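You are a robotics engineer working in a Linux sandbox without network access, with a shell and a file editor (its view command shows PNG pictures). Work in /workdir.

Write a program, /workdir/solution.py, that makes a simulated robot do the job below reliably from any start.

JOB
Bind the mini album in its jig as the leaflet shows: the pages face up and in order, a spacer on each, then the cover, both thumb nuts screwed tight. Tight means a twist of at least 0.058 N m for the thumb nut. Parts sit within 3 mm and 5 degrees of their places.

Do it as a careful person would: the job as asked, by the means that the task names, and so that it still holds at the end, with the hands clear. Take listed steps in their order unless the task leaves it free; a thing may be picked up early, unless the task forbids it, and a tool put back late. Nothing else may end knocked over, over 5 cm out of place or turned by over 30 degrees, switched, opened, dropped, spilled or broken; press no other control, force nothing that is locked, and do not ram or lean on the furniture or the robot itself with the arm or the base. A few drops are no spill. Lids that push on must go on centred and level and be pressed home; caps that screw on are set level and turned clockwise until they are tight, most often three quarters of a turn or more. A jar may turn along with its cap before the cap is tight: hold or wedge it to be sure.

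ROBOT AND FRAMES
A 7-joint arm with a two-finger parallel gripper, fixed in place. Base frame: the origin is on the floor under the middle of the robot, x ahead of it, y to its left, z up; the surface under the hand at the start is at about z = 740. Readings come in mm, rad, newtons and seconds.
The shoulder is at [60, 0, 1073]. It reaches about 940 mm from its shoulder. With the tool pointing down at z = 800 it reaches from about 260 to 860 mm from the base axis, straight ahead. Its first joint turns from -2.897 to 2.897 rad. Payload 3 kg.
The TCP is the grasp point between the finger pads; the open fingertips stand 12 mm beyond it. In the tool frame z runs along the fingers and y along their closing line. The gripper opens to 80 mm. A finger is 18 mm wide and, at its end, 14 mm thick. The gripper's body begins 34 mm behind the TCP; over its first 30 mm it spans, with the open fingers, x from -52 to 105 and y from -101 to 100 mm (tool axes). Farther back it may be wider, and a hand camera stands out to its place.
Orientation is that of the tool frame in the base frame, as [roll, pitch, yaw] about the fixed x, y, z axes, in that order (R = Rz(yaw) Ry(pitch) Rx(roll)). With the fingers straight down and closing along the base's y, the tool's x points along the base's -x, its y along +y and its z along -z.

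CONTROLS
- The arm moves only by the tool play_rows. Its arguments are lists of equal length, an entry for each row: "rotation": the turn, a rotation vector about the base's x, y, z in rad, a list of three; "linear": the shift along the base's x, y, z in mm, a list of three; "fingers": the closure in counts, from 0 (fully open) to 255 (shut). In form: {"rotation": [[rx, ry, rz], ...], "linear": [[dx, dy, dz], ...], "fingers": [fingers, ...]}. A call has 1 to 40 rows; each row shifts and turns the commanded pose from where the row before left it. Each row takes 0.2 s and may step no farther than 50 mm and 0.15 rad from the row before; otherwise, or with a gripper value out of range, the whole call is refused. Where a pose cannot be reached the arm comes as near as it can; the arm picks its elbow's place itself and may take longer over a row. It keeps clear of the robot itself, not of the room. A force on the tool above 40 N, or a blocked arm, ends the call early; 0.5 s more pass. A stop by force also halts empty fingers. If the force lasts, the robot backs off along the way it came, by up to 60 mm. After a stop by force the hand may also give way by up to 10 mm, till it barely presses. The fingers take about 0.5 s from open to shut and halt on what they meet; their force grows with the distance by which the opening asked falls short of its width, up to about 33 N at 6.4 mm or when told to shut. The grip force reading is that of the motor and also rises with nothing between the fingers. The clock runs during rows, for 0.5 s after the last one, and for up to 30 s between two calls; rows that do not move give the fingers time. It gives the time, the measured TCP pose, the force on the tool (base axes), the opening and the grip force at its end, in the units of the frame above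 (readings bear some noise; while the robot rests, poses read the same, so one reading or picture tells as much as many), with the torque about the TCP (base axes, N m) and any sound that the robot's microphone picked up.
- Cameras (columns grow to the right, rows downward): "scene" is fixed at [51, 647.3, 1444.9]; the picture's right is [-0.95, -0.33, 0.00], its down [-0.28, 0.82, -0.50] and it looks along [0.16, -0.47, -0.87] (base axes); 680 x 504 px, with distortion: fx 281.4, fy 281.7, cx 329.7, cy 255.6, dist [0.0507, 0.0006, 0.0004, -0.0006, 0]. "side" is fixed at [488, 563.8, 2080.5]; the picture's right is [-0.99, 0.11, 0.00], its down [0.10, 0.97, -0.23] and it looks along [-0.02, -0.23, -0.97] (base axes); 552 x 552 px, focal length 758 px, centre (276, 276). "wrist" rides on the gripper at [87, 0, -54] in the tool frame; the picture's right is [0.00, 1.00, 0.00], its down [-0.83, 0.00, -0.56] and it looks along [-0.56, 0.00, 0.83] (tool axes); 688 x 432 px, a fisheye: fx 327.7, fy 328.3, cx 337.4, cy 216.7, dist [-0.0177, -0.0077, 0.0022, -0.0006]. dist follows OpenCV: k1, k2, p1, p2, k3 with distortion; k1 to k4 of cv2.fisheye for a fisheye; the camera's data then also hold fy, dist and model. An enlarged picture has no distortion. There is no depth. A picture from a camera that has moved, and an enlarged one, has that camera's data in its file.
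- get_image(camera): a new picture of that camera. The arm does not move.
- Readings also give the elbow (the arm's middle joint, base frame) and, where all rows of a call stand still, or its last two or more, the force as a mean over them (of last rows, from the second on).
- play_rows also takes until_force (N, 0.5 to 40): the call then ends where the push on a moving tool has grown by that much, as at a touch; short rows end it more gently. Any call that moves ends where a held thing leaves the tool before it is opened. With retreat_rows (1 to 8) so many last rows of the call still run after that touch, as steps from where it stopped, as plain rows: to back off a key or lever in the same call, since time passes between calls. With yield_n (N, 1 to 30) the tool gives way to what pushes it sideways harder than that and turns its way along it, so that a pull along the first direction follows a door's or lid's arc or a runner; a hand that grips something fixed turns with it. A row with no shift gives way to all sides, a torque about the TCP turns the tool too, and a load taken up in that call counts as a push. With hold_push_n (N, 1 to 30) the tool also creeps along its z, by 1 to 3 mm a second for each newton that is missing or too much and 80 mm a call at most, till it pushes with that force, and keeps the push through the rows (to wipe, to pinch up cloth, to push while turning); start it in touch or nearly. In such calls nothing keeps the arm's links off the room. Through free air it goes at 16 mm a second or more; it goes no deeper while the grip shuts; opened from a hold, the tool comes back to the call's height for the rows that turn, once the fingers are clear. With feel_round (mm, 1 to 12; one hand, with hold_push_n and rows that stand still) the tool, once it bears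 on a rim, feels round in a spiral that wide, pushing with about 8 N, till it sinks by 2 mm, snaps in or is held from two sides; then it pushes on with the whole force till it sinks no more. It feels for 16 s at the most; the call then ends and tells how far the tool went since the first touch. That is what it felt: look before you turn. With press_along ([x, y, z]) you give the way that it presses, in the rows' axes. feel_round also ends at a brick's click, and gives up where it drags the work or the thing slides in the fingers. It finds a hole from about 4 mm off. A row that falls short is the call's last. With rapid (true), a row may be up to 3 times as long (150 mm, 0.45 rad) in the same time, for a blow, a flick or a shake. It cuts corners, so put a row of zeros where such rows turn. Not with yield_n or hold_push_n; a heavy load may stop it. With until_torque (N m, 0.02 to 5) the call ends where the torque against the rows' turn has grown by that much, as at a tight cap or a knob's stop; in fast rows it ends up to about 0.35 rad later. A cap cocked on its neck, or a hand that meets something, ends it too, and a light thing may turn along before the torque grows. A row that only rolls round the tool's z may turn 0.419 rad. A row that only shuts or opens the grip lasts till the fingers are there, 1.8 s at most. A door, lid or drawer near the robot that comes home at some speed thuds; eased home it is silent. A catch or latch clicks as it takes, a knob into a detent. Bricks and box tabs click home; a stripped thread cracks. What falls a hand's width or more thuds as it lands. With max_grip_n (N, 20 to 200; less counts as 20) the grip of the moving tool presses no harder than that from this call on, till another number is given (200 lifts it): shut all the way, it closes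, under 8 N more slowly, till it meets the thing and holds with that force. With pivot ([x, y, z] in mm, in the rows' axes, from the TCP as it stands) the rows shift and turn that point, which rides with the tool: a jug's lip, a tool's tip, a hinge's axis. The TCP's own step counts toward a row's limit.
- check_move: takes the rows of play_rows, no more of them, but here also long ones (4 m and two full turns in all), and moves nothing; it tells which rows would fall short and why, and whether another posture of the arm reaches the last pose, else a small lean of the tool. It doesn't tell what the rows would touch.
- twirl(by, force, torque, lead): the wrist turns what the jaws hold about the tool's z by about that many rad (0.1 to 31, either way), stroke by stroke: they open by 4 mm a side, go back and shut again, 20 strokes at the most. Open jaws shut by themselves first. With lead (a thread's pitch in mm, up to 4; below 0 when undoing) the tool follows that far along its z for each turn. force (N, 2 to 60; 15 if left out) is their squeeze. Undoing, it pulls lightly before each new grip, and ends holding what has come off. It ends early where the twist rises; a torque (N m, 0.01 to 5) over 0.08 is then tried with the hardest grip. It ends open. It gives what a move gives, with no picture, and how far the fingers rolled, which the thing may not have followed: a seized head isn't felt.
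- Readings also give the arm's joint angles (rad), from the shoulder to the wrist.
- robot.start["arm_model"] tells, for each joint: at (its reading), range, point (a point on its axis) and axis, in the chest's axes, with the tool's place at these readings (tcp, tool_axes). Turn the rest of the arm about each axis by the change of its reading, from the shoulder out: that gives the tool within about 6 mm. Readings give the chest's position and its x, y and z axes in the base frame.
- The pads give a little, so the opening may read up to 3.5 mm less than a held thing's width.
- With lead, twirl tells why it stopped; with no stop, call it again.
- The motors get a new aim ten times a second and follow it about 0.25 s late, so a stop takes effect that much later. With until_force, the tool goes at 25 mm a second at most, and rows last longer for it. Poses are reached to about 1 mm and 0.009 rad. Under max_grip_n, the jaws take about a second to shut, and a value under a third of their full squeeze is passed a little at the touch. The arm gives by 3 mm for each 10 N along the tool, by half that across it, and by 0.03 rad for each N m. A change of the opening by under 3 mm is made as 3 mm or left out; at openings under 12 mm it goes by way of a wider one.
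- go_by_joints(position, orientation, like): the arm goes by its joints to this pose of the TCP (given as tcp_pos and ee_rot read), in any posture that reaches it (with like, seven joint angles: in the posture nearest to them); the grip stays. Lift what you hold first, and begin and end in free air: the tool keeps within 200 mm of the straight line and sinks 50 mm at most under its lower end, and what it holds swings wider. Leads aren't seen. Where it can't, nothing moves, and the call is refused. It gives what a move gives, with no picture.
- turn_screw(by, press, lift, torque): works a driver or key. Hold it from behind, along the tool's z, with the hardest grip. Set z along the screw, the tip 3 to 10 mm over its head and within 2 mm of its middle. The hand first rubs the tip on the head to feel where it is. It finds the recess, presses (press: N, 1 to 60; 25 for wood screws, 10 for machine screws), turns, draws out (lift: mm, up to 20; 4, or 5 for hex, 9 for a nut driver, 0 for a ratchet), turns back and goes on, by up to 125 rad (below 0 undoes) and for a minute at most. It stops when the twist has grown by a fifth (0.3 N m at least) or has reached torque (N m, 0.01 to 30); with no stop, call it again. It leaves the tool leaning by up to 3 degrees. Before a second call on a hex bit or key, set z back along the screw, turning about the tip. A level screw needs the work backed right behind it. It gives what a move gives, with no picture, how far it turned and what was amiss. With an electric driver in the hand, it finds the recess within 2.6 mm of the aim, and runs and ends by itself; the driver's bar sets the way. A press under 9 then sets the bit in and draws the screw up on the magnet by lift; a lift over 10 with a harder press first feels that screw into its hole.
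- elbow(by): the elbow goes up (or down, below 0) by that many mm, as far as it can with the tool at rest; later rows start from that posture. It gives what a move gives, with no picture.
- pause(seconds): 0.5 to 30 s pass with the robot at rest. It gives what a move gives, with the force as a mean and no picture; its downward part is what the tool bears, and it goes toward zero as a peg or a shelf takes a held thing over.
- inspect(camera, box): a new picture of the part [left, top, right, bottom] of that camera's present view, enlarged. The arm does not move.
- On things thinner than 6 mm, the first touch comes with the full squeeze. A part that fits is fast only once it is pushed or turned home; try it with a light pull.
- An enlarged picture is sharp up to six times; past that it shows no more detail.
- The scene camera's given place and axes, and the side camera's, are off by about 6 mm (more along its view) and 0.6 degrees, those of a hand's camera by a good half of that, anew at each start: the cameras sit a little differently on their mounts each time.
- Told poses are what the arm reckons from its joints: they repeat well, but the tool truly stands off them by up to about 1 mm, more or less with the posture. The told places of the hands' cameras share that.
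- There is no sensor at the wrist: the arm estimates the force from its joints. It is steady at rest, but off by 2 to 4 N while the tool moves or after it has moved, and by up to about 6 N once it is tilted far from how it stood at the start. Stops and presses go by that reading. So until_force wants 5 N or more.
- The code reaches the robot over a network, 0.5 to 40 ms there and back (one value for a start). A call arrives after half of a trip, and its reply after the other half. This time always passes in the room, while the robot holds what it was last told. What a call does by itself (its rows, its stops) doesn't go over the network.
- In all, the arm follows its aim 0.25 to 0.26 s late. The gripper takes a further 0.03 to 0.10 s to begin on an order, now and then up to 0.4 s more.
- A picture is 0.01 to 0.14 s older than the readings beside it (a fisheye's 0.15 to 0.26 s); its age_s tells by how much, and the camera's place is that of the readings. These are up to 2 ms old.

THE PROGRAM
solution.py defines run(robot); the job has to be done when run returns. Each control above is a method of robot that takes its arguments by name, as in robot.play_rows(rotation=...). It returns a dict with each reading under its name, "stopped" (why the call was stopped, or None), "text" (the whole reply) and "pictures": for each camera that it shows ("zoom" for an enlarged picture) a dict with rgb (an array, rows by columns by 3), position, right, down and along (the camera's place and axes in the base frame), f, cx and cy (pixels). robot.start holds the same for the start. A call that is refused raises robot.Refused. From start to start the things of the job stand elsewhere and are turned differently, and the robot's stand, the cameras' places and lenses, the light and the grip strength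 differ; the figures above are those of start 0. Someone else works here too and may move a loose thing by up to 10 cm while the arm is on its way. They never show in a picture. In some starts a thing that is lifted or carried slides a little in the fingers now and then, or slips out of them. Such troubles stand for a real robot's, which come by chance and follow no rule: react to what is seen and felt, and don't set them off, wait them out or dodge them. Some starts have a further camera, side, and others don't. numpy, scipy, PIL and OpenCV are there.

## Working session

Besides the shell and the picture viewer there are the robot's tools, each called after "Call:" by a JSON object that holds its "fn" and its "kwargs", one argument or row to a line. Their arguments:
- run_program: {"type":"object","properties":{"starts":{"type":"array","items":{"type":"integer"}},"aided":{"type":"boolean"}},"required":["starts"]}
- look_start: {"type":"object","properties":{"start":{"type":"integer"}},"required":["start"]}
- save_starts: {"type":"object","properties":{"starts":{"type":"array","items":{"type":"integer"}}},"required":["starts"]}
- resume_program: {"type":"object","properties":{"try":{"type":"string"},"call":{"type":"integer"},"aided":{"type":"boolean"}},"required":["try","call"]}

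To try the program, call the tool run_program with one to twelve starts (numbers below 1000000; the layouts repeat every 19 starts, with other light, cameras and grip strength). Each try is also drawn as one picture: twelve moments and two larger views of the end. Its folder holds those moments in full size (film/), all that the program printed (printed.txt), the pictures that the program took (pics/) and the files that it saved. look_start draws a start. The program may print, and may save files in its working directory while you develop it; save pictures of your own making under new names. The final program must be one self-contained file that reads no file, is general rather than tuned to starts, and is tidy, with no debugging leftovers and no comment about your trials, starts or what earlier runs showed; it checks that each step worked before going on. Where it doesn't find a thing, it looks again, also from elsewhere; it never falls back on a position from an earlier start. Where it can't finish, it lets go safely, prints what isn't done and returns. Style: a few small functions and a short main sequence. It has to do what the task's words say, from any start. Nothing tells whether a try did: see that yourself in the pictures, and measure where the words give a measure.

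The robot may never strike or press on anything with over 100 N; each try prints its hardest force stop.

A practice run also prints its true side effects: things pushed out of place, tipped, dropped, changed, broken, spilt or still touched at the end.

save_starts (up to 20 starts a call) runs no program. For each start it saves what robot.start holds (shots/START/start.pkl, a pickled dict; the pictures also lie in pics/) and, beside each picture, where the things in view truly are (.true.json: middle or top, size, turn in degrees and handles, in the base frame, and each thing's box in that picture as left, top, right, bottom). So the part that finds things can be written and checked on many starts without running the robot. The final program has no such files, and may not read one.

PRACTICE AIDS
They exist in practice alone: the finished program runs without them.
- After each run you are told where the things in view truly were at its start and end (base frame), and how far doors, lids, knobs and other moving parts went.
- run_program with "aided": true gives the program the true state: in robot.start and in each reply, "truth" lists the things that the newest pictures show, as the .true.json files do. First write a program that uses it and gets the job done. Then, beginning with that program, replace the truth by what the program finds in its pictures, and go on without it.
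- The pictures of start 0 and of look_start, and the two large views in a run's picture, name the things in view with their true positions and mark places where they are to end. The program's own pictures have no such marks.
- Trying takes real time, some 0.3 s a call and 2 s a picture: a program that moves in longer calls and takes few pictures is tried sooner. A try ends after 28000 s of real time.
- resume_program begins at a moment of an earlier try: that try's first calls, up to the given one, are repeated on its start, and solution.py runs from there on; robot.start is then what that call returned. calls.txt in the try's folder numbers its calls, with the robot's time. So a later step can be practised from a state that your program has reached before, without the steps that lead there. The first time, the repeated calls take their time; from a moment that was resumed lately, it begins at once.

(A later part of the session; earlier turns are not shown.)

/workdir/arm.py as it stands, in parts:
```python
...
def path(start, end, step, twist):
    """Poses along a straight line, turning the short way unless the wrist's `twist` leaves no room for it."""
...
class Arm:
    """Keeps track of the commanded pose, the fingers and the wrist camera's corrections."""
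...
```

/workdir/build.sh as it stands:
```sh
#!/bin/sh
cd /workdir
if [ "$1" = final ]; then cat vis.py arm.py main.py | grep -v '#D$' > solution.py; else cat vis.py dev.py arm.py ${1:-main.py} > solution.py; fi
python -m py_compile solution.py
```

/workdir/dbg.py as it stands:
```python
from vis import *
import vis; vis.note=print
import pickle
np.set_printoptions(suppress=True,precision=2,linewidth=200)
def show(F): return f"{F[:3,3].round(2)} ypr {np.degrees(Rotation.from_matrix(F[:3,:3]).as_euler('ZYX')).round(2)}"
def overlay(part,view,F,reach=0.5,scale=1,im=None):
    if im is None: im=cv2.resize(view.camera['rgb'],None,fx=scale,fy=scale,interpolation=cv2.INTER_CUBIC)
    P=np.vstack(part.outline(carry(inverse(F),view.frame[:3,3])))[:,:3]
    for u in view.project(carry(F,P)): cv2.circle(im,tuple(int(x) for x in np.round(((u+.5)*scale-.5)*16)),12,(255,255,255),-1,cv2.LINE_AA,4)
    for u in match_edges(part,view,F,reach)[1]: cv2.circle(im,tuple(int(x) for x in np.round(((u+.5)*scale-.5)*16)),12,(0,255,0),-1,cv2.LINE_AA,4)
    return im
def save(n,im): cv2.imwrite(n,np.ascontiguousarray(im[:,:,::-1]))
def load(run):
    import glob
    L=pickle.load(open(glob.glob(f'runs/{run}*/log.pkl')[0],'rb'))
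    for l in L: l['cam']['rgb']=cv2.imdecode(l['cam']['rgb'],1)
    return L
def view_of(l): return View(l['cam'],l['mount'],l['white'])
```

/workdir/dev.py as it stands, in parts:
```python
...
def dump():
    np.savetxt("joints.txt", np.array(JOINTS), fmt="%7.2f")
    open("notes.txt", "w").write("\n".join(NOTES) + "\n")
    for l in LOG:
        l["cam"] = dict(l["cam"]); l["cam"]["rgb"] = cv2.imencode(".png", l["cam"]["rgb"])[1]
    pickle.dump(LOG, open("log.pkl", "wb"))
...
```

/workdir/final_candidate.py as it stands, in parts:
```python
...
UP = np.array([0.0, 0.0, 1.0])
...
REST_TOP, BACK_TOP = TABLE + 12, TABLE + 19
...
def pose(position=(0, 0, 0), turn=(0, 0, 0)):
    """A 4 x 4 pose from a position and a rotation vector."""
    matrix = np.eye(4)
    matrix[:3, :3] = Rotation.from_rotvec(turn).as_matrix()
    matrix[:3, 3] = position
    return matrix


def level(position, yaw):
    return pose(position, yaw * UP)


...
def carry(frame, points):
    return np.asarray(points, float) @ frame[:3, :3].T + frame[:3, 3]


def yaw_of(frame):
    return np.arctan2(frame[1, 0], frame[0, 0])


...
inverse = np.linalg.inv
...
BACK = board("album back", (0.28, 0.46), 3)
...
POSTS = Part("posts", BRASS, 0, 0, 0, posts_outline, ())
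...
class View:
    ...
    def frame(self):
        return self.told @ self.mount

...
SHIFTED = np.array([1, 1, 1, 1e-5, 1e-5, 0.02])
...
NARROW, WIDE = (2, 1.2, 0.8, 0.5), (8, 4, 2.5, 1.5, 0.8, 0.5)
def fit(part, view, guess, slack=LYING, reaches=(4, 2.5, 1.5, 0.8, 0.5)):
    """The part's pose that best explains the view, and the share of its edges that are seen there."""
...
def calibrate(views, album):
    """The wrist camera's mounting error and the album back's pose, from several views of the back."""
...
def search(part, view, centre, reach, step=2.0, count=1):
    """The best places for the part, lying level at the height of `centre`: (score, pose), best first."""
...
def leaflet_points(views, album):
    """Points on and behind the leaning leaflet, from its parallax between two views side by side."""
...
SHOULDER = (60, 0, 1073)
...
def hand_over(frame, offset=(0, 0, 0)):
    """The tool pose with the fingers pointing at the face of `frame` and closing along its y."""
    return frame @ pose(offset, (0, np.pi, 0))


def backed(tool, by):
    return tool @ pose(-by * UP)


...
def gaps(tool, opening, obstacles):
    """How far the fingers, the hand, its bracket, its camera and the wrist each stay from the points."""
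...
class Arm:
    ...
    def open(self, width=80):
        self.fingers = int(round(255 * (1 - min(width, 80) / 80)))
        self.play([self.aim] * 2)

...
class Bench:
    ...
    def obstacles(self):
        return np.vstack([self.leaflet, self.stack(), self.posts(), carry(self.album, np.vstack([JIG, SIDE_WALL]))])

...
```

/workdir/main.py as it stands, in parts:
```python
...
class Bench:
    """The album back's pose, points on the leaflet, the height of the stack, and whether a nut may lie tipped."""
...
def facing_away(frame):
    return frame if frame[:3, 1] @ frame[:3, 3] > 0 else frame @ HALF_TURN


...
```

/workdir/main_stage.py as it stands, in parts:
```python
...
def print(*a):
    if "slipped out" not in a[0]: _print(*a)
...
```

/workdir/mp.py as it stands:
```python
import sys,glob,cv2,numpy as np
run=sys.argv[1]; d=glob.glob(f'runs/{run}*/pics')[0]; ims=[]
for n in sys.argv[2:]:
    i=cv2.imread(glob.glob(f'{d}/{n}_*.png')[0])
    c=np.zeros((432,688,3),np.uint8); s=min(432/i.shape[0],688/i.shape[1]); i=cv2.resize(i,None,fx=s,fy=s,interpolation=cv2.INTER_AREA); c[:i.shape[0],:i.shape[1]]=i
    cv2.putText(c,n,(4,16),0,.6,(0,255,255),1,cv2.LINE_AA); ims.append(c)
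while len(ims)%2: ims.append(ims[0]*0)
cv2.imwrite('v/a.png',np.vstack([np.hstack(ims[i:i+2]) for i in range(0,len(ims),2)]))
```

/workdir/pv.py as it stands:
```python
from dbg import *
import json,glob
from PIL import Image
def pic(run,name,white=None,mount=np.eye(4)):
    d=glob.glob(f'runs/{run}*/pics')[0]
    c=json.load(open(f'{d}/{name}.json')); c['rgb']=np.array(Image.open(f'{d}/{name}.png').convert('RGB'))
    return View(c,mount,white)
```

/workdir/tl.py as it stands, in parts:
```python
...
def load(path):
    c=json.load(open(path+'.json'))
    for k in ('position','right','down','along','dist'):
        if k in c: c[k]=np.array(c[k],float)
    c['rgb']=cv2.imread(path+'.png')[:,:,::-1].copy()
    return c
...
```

```bash
cd /workdir && python mp.py 074_start267 002 009 028 145 170 172; cat > t77.py <<'E'
from pv import *
for run in ('074_start267','074_start266','074_start264'):
  d=glob.glob(f'runs/{run}*/pics')[0]
  print(run)
  for f in sorted(glob.glob(d+'/*.png'))[2:20]:
    im=np.array(Image.open(f).convert('RGB')).astype(float)
    g=im.mean(2); m=g>8
    print('  ',f.split('/')[-1],round(g.mean()),round(g[m].mean()),round(((g[m]/255)**2.2).mean(),3),np.percentile(g[m],[50,90,98]).round(),round((im.max(2)>250).mean(),2))
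E
python t77.py
```

```text
074_start267
   000_wrist.png 186 195 0.599 [203. 251. 255.] 0.35
   002_wrist.png 197 206 0.672 [219. 255. 255.] 0.46
   005_wrist.png 184 192 0.585 [205. 250. 255.] 0.29
   007_wrist.png 187 195 0.601 [204. 250. 255.] 0.33
   009_zoom.png 175 175 0.514 [174. 250. 253.] 0.37
   012_zoom.png 177 177 0.526 [187. 254. 255.] 0.34
   014_zoom.png 164 164 0.433 [172. 240. 248.] 0.18
   017_zoom.png 171 171 0.482 [167. 250. 254.] 0.31
   019_zoom.png 192 192 0.601 [207. 254. 255.] 0.47
   021_zoom.png 145 145 0.349 [129. 231. 244.] 0.12
   025_wrist.png 182 189 0.569 [198. 251. 255.] 0.26
   028_zoom.png 182 182 0.536 [187. 252. 255.] 0.38
   038_zoom.png 165 165 0.443 [156. 245. 252.] 0.25
   040_zoom.png 153 153 0.38 [139. 233. 247.] 0.13
   042_zoom.png 159 159 0.417 [146. 243. 252.] 0.21
   046_zoom.png 162 162 0.429 [148. 246. 254.] 0.24
   053_zoom.png 183 183 0.557 [191. 252. 255.] 0.44
   056_wrist.png 195 203 0.655 [216. 255. 255.] 0.42
074_start266
   000_wrist.png 122 127 0.245 [133. 179. 189.] 0.0
   002_wrist.png 140 146 0.328 [148. 205. 225.] 0.0
   005_wrist.png 136 142 0.309 [147. 198. 209.] 0.0
   007_wrist.png 126 132 0.259 [134. 180. 193.] 0.0
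   009_zoom.png 129 129 0.272 [121. 194. 204.] 0.0
   012_zoom.png 133 133 0.297 [129. 216. 228.] 0.01
   014_zoom.png 130 130 0.264 [132. 199. 212.] 0.0
   017_zoom.png 121 121 0.232 [112. 187. 202.] 0.01
   019_zoom.png 128 128 0.258 [123. 188. 201.] 0.0
   021_zoom.png 101 101 0.16 [ 88. 164. 179.] 0.0
   025_wrist.png 124 129 0.251 [131. 182. 200.] 0.0
   028_zoom.png 138 138 0.303 [135. 205. 224.] 0.02
   038_zoom.png 117 117 0.214 [112. 179. 194.] 0.0
   040_zoom.png 115 115 0.209 [108. 179. 194.] 0.0
   042_zoom.png 115 115 0.209 [107. 181. 196.] 0.0
   046_zoom.png 103 103 0.164 [ 93. 164. 178.] 0.0
   053_zoom.png 140 140 0.32 [141. 204. 214.] 0.0
   056_wrist.png 142 149 0.342 [150. 210. 227.] 0.0
074_start264
   000_wrist.png 143 149 0.356 [146. 222. 240.] 0.08
   002_wrist.png 150 156 0.381 [156. 222. 240.] 0.08
   005_wrist.png 152 158 0.388 [165. 215. 234.] 0.04
   007_wrist.png 156 163 0.409 [168. 217. 238.] 0.05
   009_zoom.png 136 136 0.304 [131. 203. 212.] 0.0
   012_zoom.png 146 146 0.365 [143. 232. 248.] 0.2
   014_zoom.png 144 144 0.328 [143. 214. 231.] 0.04
   017_zoom.png 147 147 0.351 [136. 231. 239.] 0.11
   019_zoom.png 151 151 0.368 [152. 215. 245.] 0.02
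   021_zoom.png 110 110 0.196 [ 97. 184. 200.] 0.0
   025_wrist.png 151 157 0.386 [158. 221. 241.] 0.08
   028_zoom.png 142 142 0.32 [144. 212. 240.] 0.09
   038_zoom.png 121 121 0.256 [119. 212. 233.] 0.05
   040_zoom.png 114 114 0.226 [111. 203. 223.] 0.01
   042_zoom.png 118 119 0.245 [115. 213. 233.] 0.05
   046_zoom.png 121 121 0.259 [113. 223. 240.] 0.09
   053_zoom.png 147 147 0.353 [149. 212. 221.] 0.01
   056_wrist.png 141 147 0.335 [147. 210. 227.] 0.01
```

View /workdir/v/a.png

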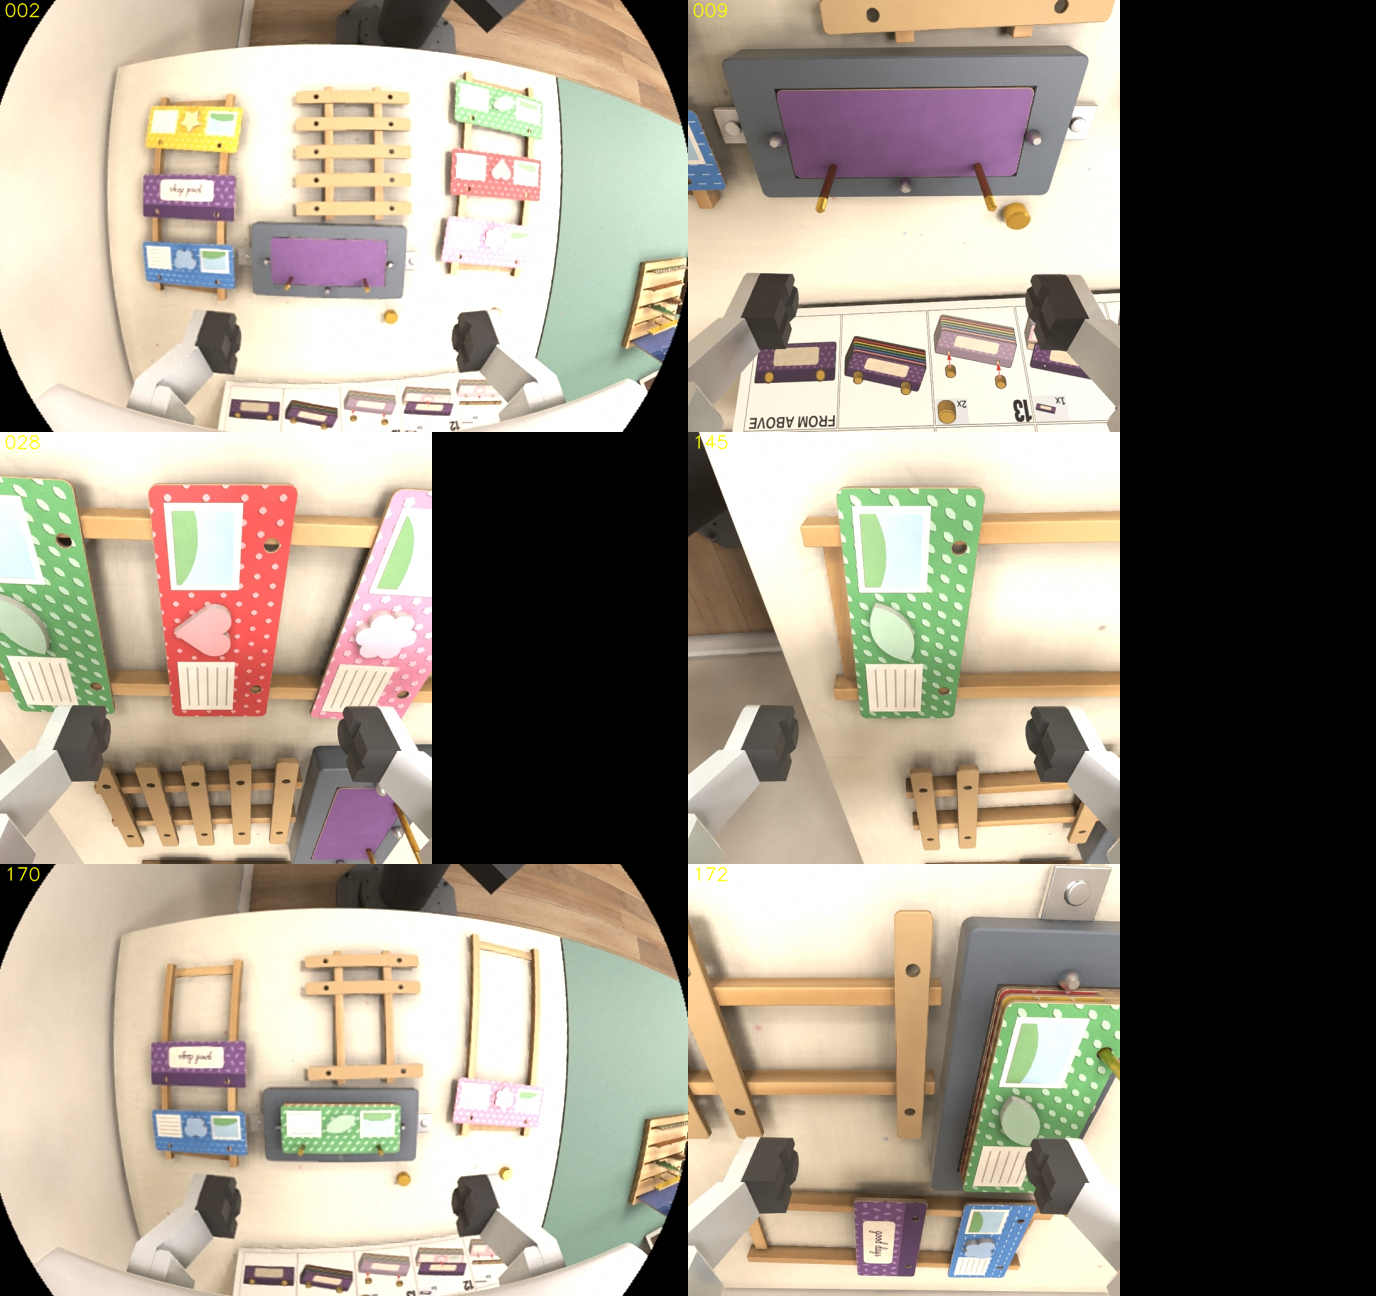

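View /workdir/runs/074_start265/film.png

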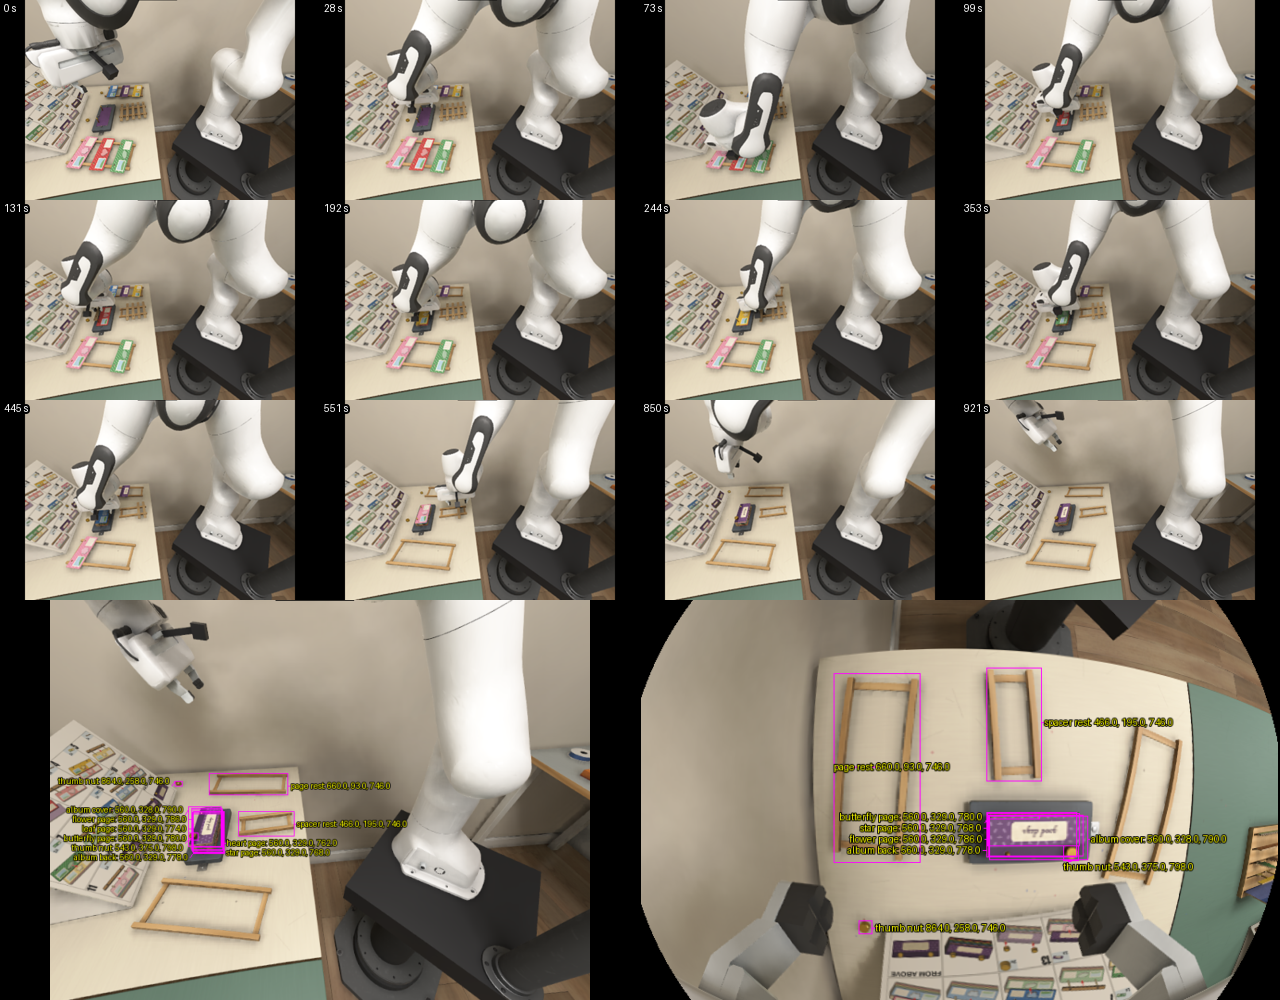

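```bash
cd /workdir && python mp.py 074_start265 387 411 415 422 424 441; tail -48 runs/074_start265/calls.txt | sed 's/ s play_rows//' | tr '\n' ';'
```

```text
362 822.4 s inspect;363 824.9;364 824.9 s get_image;365 827.0;366 827.0 s get_image;367 832.2;368 832.2 s inspect;369 833.2;370 837.7;371 837.7 s get_image;372 843.9;373 850.2;374 850.2 s get_image;375 855.0;376 855.0 s inspect;377 856.4;378 860.4;379 861.4;380 863.5;381 864.6;382 865.5;383 870.0;384 870.0 s get_image;385 873.2;386 873.2 s get_image;387 880.3;388 886.6;389 886.6 s get_image;390 888.7;391 888.7 s get_image;392 892.7;393 892.7 s inspect;394 894.1;395 897.9;396 898.8;397 900.9;398 902.2;399 902.9;400 907.4;401 907.4 s get_image;402 910.3;403 910.3 s get_image;404 913.5;405 913.5 s get_image;406 916.7;407 916.7 s get_image;408 918.6;409 920.7;
```

View /workdir/v/a.png

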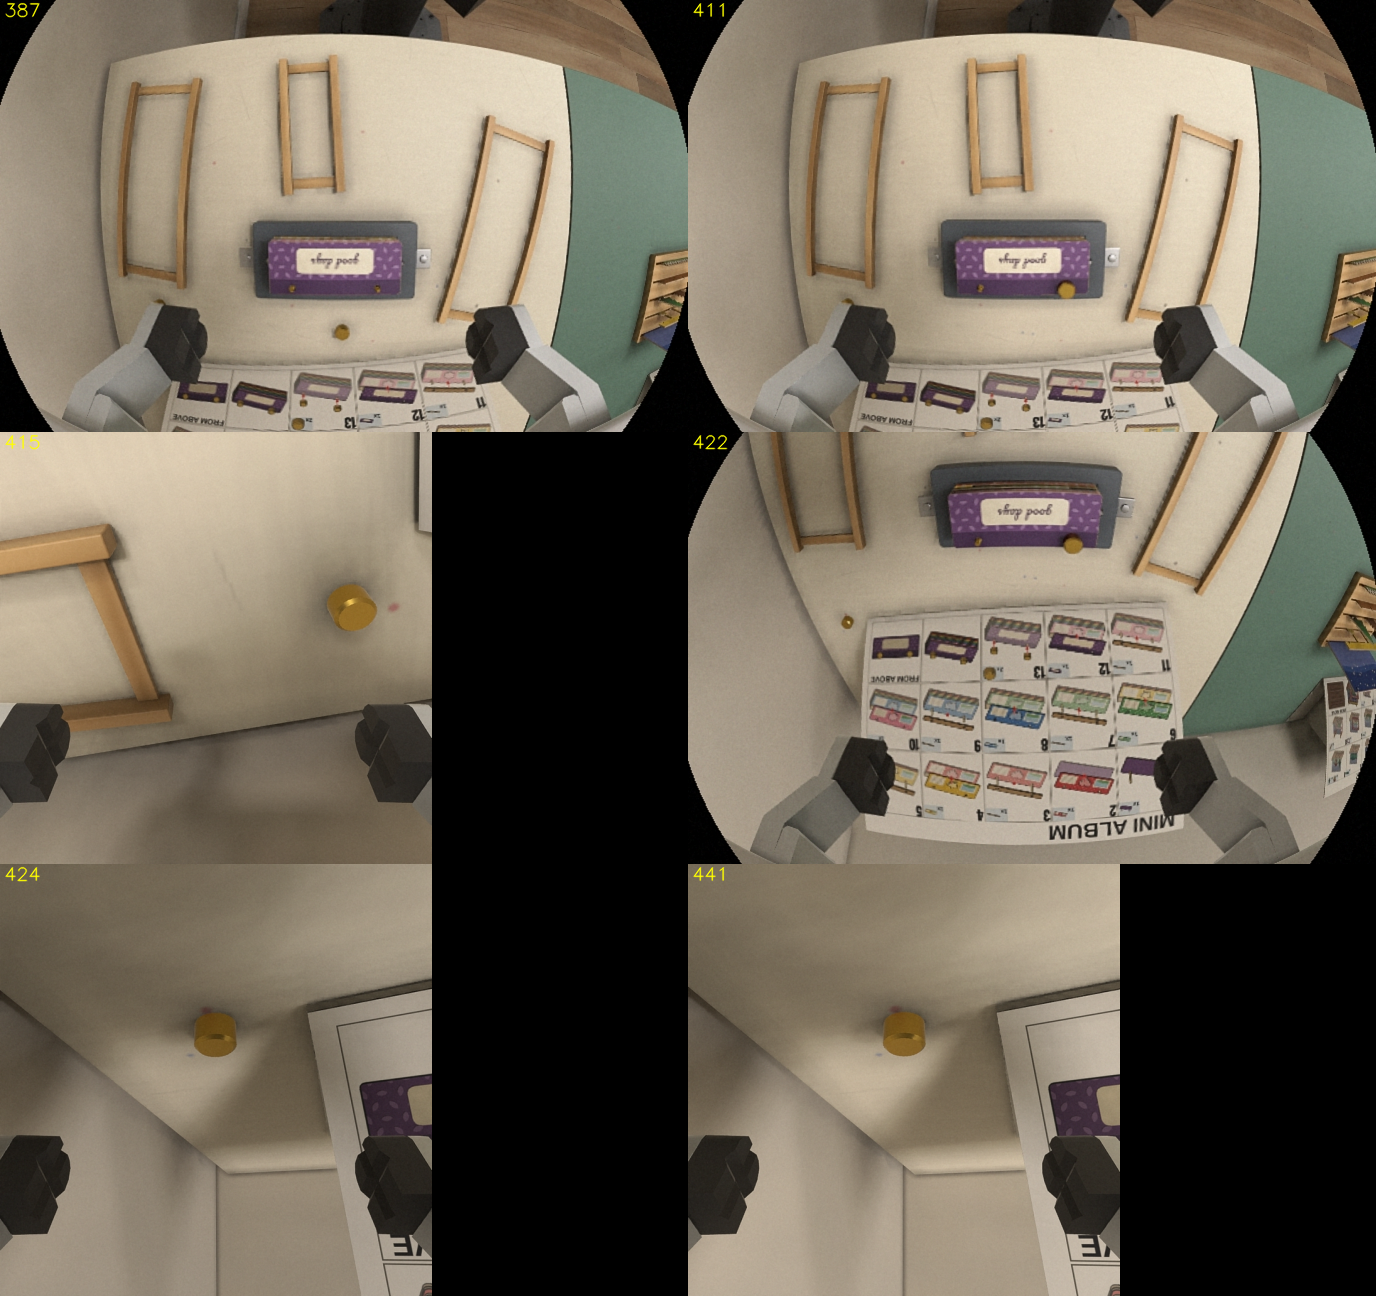

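```bash
cd /workdir && cat > mkres2.py <<'E'
# python mkres2.py RUN_startN HEIGHT 'code' -> main_r.py ; state is rebuilt from the run's pictures
from pv import *
import sys,base64,zlib,os
exec(open('arm.py').read()); exec(open('main.py').read()); note=lambda *a:None; vis.note=note
def state(run):
    d=glob.glob(f'runs/{run}*/pics')[0]
    if os.path.exists(d+'/../state.pkl'): return pickle.load(open(d+'/../state.pkl','rb'))
    names=[os.path.basename(f)[:-4] for f in sorted(glob.glob(d+'/*.png')) if not os.path.basename(f).startswith('000')]
    v=pic(run,names[0]); w=v.white
    s,g=search(BACK,v,np.r_[v.frame[:2,3],BACK_TOP],300,3)[0]; f,_=fit(BACK,v,g)
    album=facing_away(level([*f[:2,3],BACK_TOP],yaw_of(f)))
    pair=[pic(run,n,w) for n in names[1:3]]; views=[pic(run,n,w) for n in names[3:9]]
    mount,album=calibrate(views,album); album,_=fit(POSTS,views[-1],album,SHIFTED,NARROW)
    for p in pair: p.mount=mount
    st=dict(white=w,mount=mount,album=album,leaflet=leaflet_points(pair,album).astype(np.float16))
    pickle.dump(st,open(d+'/../state.pkl','wb')); return st
if __name__=='__main__':
    st=state(sys.argv[1])
    open('main_r.py','w').write(open('main.py').read()+f'''
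import base64, zlib
STATE = pickle.loads(zlib.decompress(base64.b64decode({base64.b64encode(zlib.compress(pickle.dumps(st)))!r})))
def run(robot):
    arm = Arm(robot)
    arm.mount, arm.white = STATE["mount"], STATE["white"]
    bench = Bench(STATE["album"], STATE["leaflet"].astype(float), {sys.argv[2]})
    try:
        {sys.argv[3]}
    except Unfinished as t:
        print(t)
    finally:
        dump()
''')
    print(show(st['album']))
E
python mkres2.py 074_start265 33 'add_nut(arm, bench, 45)' && ./build.sh main_r.py
```

```text
[559.36 328.69 758.48] ypr [-45.1   -0.04  -0.03]
```

Call:
{"fn": "resume_program", "kwargs": {
  "try": "074_start265",
  "call": 370
}}

```text
start 265: the program ran to its end; ended at 924 s after 42 calls; force stops 2, the hardest at 40 N; side effects: none; picture: runs/075_start265/film.png
truly, at the start (base frame, mm): heart page middle [382.0, 455.0, 755.0], turned -56.0 degrees; spacer strip middle [421.0, 144.0, 754.0], turned -41.0 degrees; star page middle [590.0, 36.0, 755.0], turned -53.0 degrees; spacer strip middle [444.0, 170.0, 754.0], turned -41.0 degrees; leaf page middle [306.0, 407.0, 755.0], turned -59.0 degrees; spacer strip middle [466.0, 195.0, 754.0], turned -41.0 degrees; butterfly page middle [729.0, 151.0, 755.0], turned -47.0 degrees; spacer strip middle [489.0, 221.0, 754.0], turned -41.0 degrees; flower page middle [458.0, 502.0, 755.0], turned -60.0 degrees; spacer strip middle [511.0, 246.0, 754.0], turned -41.0 degrees; album cover middle [660.0, 93.0, 753.0], turned -49.0 degrees; thumb nut middle [619.0, 402.0, 746.0], turned 36.0 degrees; thumb nut middle [782.0, 210.0, 746.0], turned -19.0 degrees; page rest middle [382.0, 455.0, 746.0], turned -58.0 degrees; album back middle [559.0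, 329.0, 778.0], turned -45.0 degrees; spacer rest middle [466.0, 195.0, 746.0], turned -41.0 degrees
truly, at the end (base frame, mm): heart page middle [560.0, 329.0, 762.0], turned -45.0 degrees; spacer strip middle [575.0, 343.0, 781.0], turned -45.0 degrees; star page middle [560.0, 329.0, 768.0], turned -45.0 degrees; spacer strip middle [575.0, 343.0, 787.0], turned -45.0 degrees; leaf page middle [560.0, 329.0, 774.0], turned -45.0 degrees; spacer strip middle [575.0, 343.0, 775.0], turned -45.0 degrees; butterfly page middle [560.0, 329.0, 780.0], turned -45.0 degrees; spacer strip middle [575.0, 344.0, 769.0], turned -45.0 degrees; flower page middle [560.0, 329.0, 786.0], turned -45.0 degrees; spacer strip middle [575.0, 344.0, 763.0], turned -45.0 degrees; album cover middle [560.0, 328.0, 790.0], turned -45.0 degrees; thumb nut middle [543.0, 375.0, 798.0], turned -78.0 degrees; thumb nut middle [864.0, 258.0, 746.0], turned -25.0 degrees; album back middle [560.0, 329.0, 778.0], turned -45.0 degrees; page rest middle [660.0, 93.0, 746.0], turned -50.0 degrees; spacer rest middle [466.0, 195.0, 746.0], turned -41.0 degrees
no thumb nut could be found and taken
```

```bash
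cd /workdir && cut -c1-230 runs/075_start265/notes.txt | head -40; sed -n 1,14p runs/075_start265/joints.txt
```

```text
[1]   seen 0.81 1.0 True [266.25 164.59  -8.07] ypr [45.1   0.01  0.05]
[1] hold 8.67 [266.25 164.59  -8.07] ypr [-104.9     0.02   -0.05] lean 0.4 0.0 1.0 [  3.3 -12.3  21.9  15.3  31.6]
[1] STOP stopped in row 27: the force on the tool passed its limit at 40 N (the readings are from a [800.5, 199.7, 835.3] [-0.5, 0.1, 2.9] 80.0 848.4
[2]   seen 0.64 1.0 True [266.07 165.19  -7.97] ypr [45.1   0.01  0.05]
[2] hold 9.45 [266.07 165.19  -7.97] ypr [75.1  -0.02  0.05] lean 0.4 0.0 1.0 [  3.9 -12.8  21.6  20.7  31.1]
[3] close thumb nut 1.0 [863.18 258.03 750.45] ypr [30. -0. -0.]
[3] STOP stopped in row 19: the force on the tool changed by as much as was asked; the commanded po [857.1, 256.1, 770.5] [-4.0, 3.5, 1.5] 27.7 865.6
[3] at grip [-6.1 -1.9 13.6] [-4.0, 3.5, 1.5]
[3] GRASP FAILED 27.7
[4]   seen 0.66 1.0 True [265.97 164.76  -8.04] ypr [45.1   0.01  0.05]
[4] hold 11.79 [265.97 164.76  -8.04] ypr [-104.9     0.02   -0.05] lean 0.4 0.0 1.0 [  3.4 -12.4  21.6  15.   31.5]
[4] STOP stopped in row 23: the force on the tool passed its limit at 40 N (the readings are from a [760.9, 166.2, 840.3] [-1.9, 1.1, 0.7] 79.4 880.9
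[5]   seen 0.69 1.0 True [266.33 165.62  -8.02] ypr [45.1   0.01  0.05]
[6]   seen 0.83 1.0 True [265.35 164.98  -8.08] ypr [45.1   0.01  0.05]
[6] hold 11.89 [265.35 164.98  -8.08] ypr [75.1  -0.02  0.05] lean 0.4 0.0 1.0 [  3.4 -12.4  20.9  20.8  31.5]
[7] close thumb nut 1.0 [863.43 258.11 750.38] ypr [30. -0. -0.]
[7] STOP stopped in row 16: the force on the tool changed by as much as was asked; the commanded po [855.2, 254.5, 778.2] [-1.3, 3.6, 1.5] 27.7 899.9
[7] at grip [-8.2 -3.6 21.3] [-1.3, 3.6, 1.5]
[7] GRASP FAILED 27.7
[9]   seen 0.79 1.0 True [266.23 164.7   -8.06] ypr [45.1   0.01  0.05]
[10]   seen 0.63 1.0 True [266.29 165.05  -7.97] ypr [45.1   0.01  0.05]
[11]   seen 0.67 1.0 True [266.07 164.5   -8.04] ypr [45.1   0.01  0.05]
[12]   seen 0.69 1.0 True [266.22 165.75  -8.02] ypr [45.1   0.01  0.05]
[13]   seen 0.84 1.0 True [265.52 164.86  -8.08] ypr [45.1   0.01  0.05]
  -1.00  839.60  530.90  300.30 1049.00    0.54    0.37    0.07    1.57   -0.11    1.69   -0.15  222.10  104.00 1337.00   -0.10   -0.40    0.50
   0.00  841.70  615.90  216.00 1049.10    0.38    0.24    0.01    1.78   -0.07    1.25   -0.36  205.00   58.90 1359.90    0.23    0.22    0.55
   1.00  848.40  800.50  199.70  835.30   -0.17    0.93    0.49    1.54   -0.56    0.41   -3.12  357.90  -13.00 1205.00  -48.84  -48.15   18.08
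   1.00  854.50  445.70  385.90 1048.10    0.59    0.10    0.21    1.98   -0.02    1.21    0.02  144.10   76.10 1379.00   -0.60    0.20   -0.30
   2.00  859.90  836.60  241.50  811.30    0.27    1.03    0.04    1.28    0.13    0.45   -0.35  361.10   86.00 1165.10   -0.32    0.44    0.19
   3.00  861.40  836.60  241.50  811.40    0.27    1.03    0.04    1.27    0.13    0.45   -0.35  361.10   86.00 1165.10   -0.22    0.31    0.23
   3.00  865.60  857.10  256.10  770.50    0.29    1.22    0.02    1.02    0.11    0.51   -0.30  371.00   95.90 1103.00   -6.12   -1.89   13.53
   3.00  866.50  857.10  256.10  770.50    0.29    1.22    0.02    1.02    0.11    0.51   -0.30  371.00   95.90 1103.00    0.00    0.00    0.00
   3.00  868.60  840.30  245.80  816.70    0.27    1.03    0.04    1.25    0.12    0.46   -0.34  361.00   86.90 1163.90    0.40   -1.30    0.10
   3.00  870.00  840.30  245.80  817.00    0.27    1.03    0.04    1.25    0.12    0.46   -0.34  361.00   86.90 1163.90    0.40   -1.30    0.40
   3.00  871.00  840.70  245.80  836.30    0.27    1.00    0.04    1.27    0.12    0.49   -0.33  357.80   86.00 1176.10    0.80   -1.30    1.30
   3.00  874.90  531.30  299.70 1048.90    0.33   -0.03    0.22    2.23    0.10    0.76   -0.30  119.90   40.00 1390.90    0.30   -1.00    0.40
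   4.00  880.90  760.90  166.20  840.30   -0.02    0.84    0.33    1.45   -0.33    0.91   -3.20  348.90   20.90 1224.10 -100.39  -94.70   27.78
   4.00  886.80  446.50  386.30 1047.90    0.70    0.34    0.10    1.63   -0.03    1.67    0.02  194.00  124.00 1343.90    0.20    0.60   -0.50
```

View /workdir/runs/075_start265/film.png

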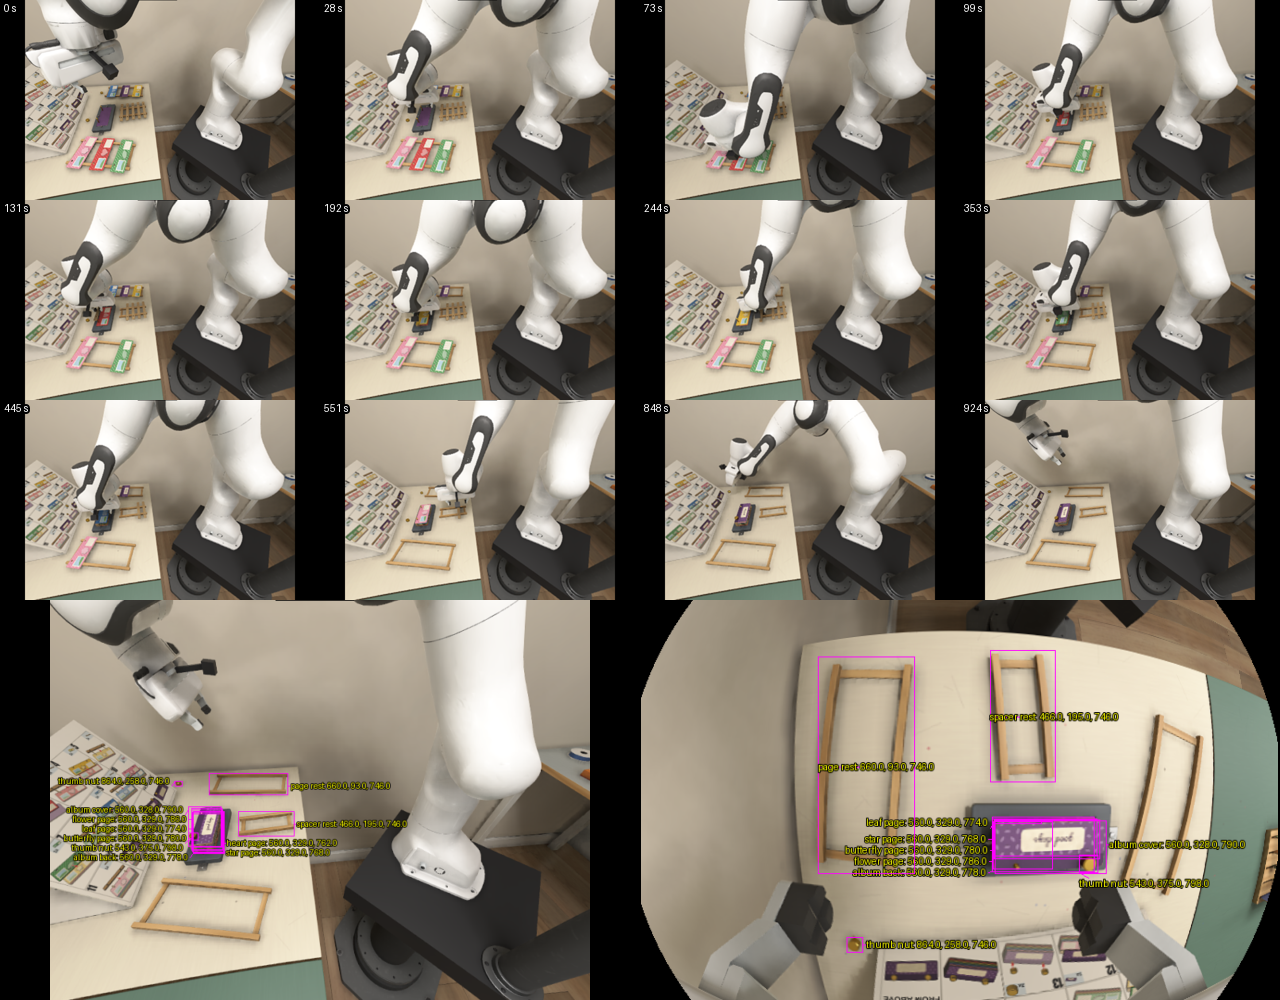

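```bash
cd /workdir && cat > t78.py <<'E'
from mkres2 import *
st=state('074_start265'); A=st['album']; bench=Bench(A,st['leaflet'].astype(float),33)
L=carry(inverse(A),bench.leaflet); front=L[:2000]; print('leaflet x',front[:,0].min(),front[:,0].max(), [front[(abs(front[:,2]-z)<4)&(front[:,0]>200)][:,1].mean().round() for z in (-15,0,30,60,100)])
O=bench.obstacles(); N=level((863.3,258.1,750.5),0); O=O[np.linalg.norm(O-N[:3,3],axis=1)<260]
res=[]
for yaw in range(0,360,5):
  for lean in np.arange(-0.9,0.91,0.1):
    for roll in (0,-.07,.07,-.14,.14,-.2,.2):
      for x in (0,4*np.sign(lean)):
        t=N@pose(turn=np.radians(yaw)*UP)@hand_over(pose(6.5*UP))@pose((x,0,0),(0,lean,0))
        t=N@pose(turn=np.radians(yaw)*UP)@hand_over(pose(6.5*UP))@pose(turn=(roll,0,0))@pose((x,0,0),(0,lean,0))
        xx,y,z=carry(inverse(backed(t,207)),SHOULDER); r=np.hypot(np.hypot(xx,y)-88,z)
        if r<718: res.append((gaps(t,28,O).min().round(1),yaw+45,round(lean,1),roll,x,round(r)))
for R in (0,.07,.14,.2):
    print(R,[tuple(map(float,r)) for r in sorted([r for r in res if abs(r[3])==R],reverse=True)[:4]])
E
python t78.py
```

```text
leaflet x -201.59071662305163 233.6536119341621 [np.float64(151.0), np.float64(159.0), np.float64(179.0), np.float64(195.0), np.float64(219.0)]
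0 [(-3.1, 250.0, 0.9, 0.0, 0.0, 677.0), (-3.1, 70.0, -0.9, 0.0, 0.0, 677.0), (-5.0, 250.0, 0.8, 0.0, 0.0, 676.0), (-5.0, 70.0, -0.8, 0.0, 0.0, 676.0)]
0.07 [(-4.4, 255.0, 0.9, -0.07, 0.0, 677.0), (-4.4, 255.0, 0.8, -0.07, 0.0, 676.0), (-4.4, 75.0, -0.8, 0.07, 0.0, 676.0), (-4.4, 75.0, -0.9, 0.07, 0.0, 677.0)]
0.14 [(-2.8, 245.0, 0.9, 0.14, 0.0, 677.0), (-2.8, 65.0, -0.9, -0.14, 0.0, 677.0), (-3.7, 255.0, 0.9, -0.14, 0.0, 677.0), (-3.7, 75.0, -0.9, 0.14, 0.0, 677.0)]
0.2 [(-3.4, 245.0, 0.9, 0.2, 0.0, 677.0), (-3.4, 65.0, -0.9, -0.2, 0.0, 677.0), (-3.8, 260.0, 0.9, -0.2, 0.0, 677.0), (-3.8, 260.0, 0.8, -0.2, 0.0, 676.0)]
```

```bash
cd /workdir && python mp.py 074_start269 352 354 357 368 371 373 379 393; sed -n '300,350p' runs/074_start269/calls.txt | sed 's/ s play_rows//' | tr '\n' ';'
```

```text
300 601.4;301 602.7;302 602.7 s inspect;303 604.5;304 605.6;305 606.9;306 610.5;307 611.6;308 611.6 s inspect;309 614.2;310 614.3 s get_image;311 621.5;312 621.5 s inspect;313 623.0;314 628.5;315 631.0;316 633.0;317 641.3;318 644.1;319 645.2;320 647.4;321 648.7;322 652.4;323 652.5 s inspect;324 656.0;325 656.1 s inspect;326 657.7;327 657.7 s inspect;328 659.1;329 664.7;330 667.2;331 668.4;332 670.1;333 670.1 s inspect;334 671.4;335 673.4;336 674.3;337 740.3 s twirl;338 806.8 s twirl;339 826.4 s twirl;340 836.7 s twirl;341 837.7;342 838.6;343 841.5;344 842.9;345 842.9 s inspect;346 845.3;347 845.3 s get_image;348 847.4;349 847.4 s get_image;350 851.3;
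```

View /workdir/v/a.png

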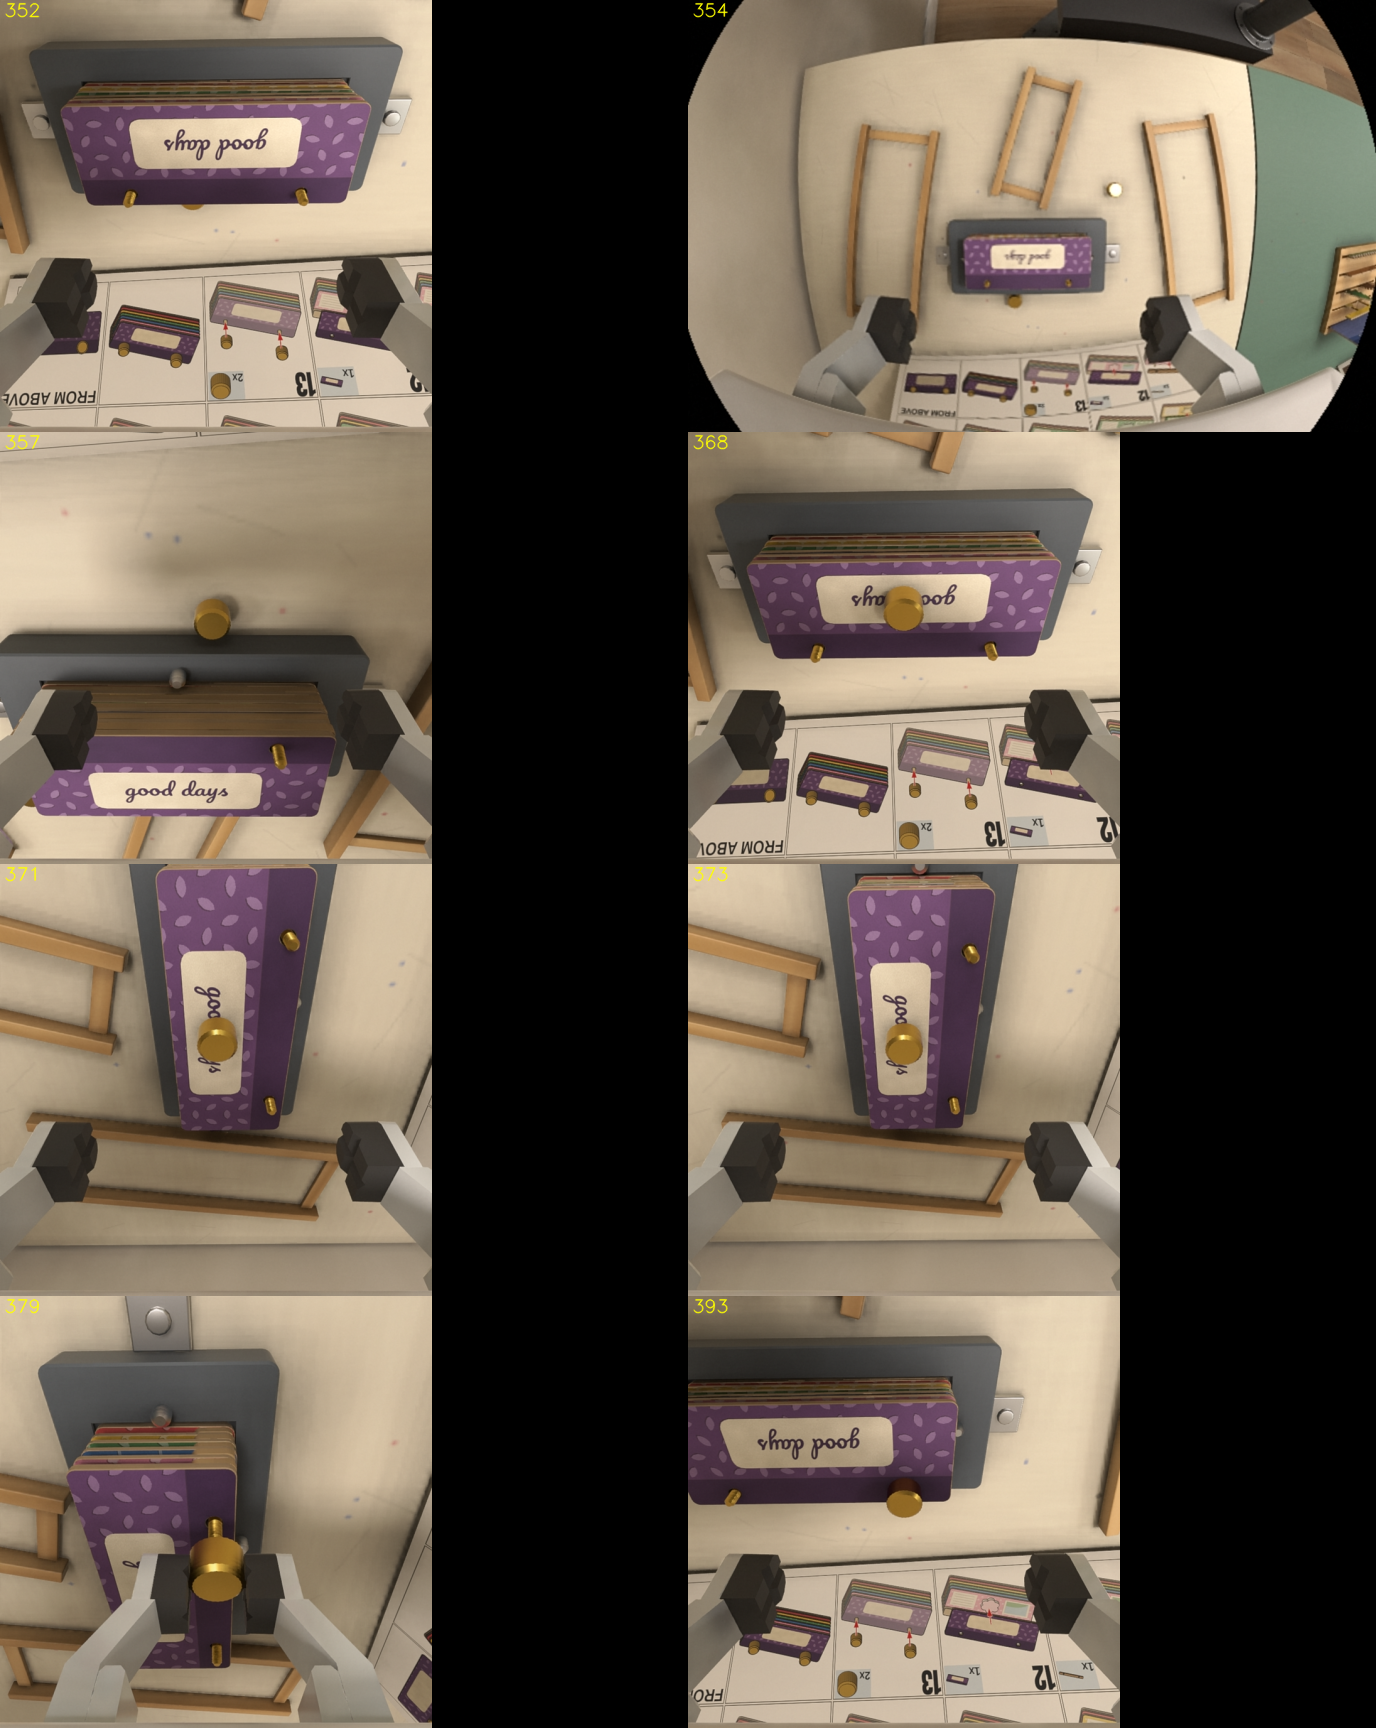

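```bash
cd /workdir && python mp.py 074_start269 393 400 406 421 432 444; sed -n '350,400p' runs/074_start269/calls.txt | sed 's/ s play_rows//' | tr '\n' ';'
```

```text
350 851.3;351 851.4 s inspect;352 852.8;353 858.2;354 860.7;355 862.7;356 866.4;357 866.4 s inspect;358 867.7;359 869.6;360 870.6;361 936.7 s twirl;362 1002.0 s twirl;363 1048.4 s twirl;364 1050.4 s twirl;365 1051.3;366 1052.3;367 1055.4;368 1056.7;369 1056.8 s inspect;370 1060.6;371 1062.0;372 1064.5;373 1067.0;374 1077.3 s twirl;375 1088.0 s twirl;376 1088.9;377 1090.0;378 1094.0;379 1095.3;380 1095.3 s inspect;381 1099.2;382 1100.5;383 1103.0;384 1110.6;385 1120.7 s twirl;386 1131.9 s twirl;387 1132.8;388 1133.9;389 1137.7;390 1139.0;391 1139.0 s inspect;
```

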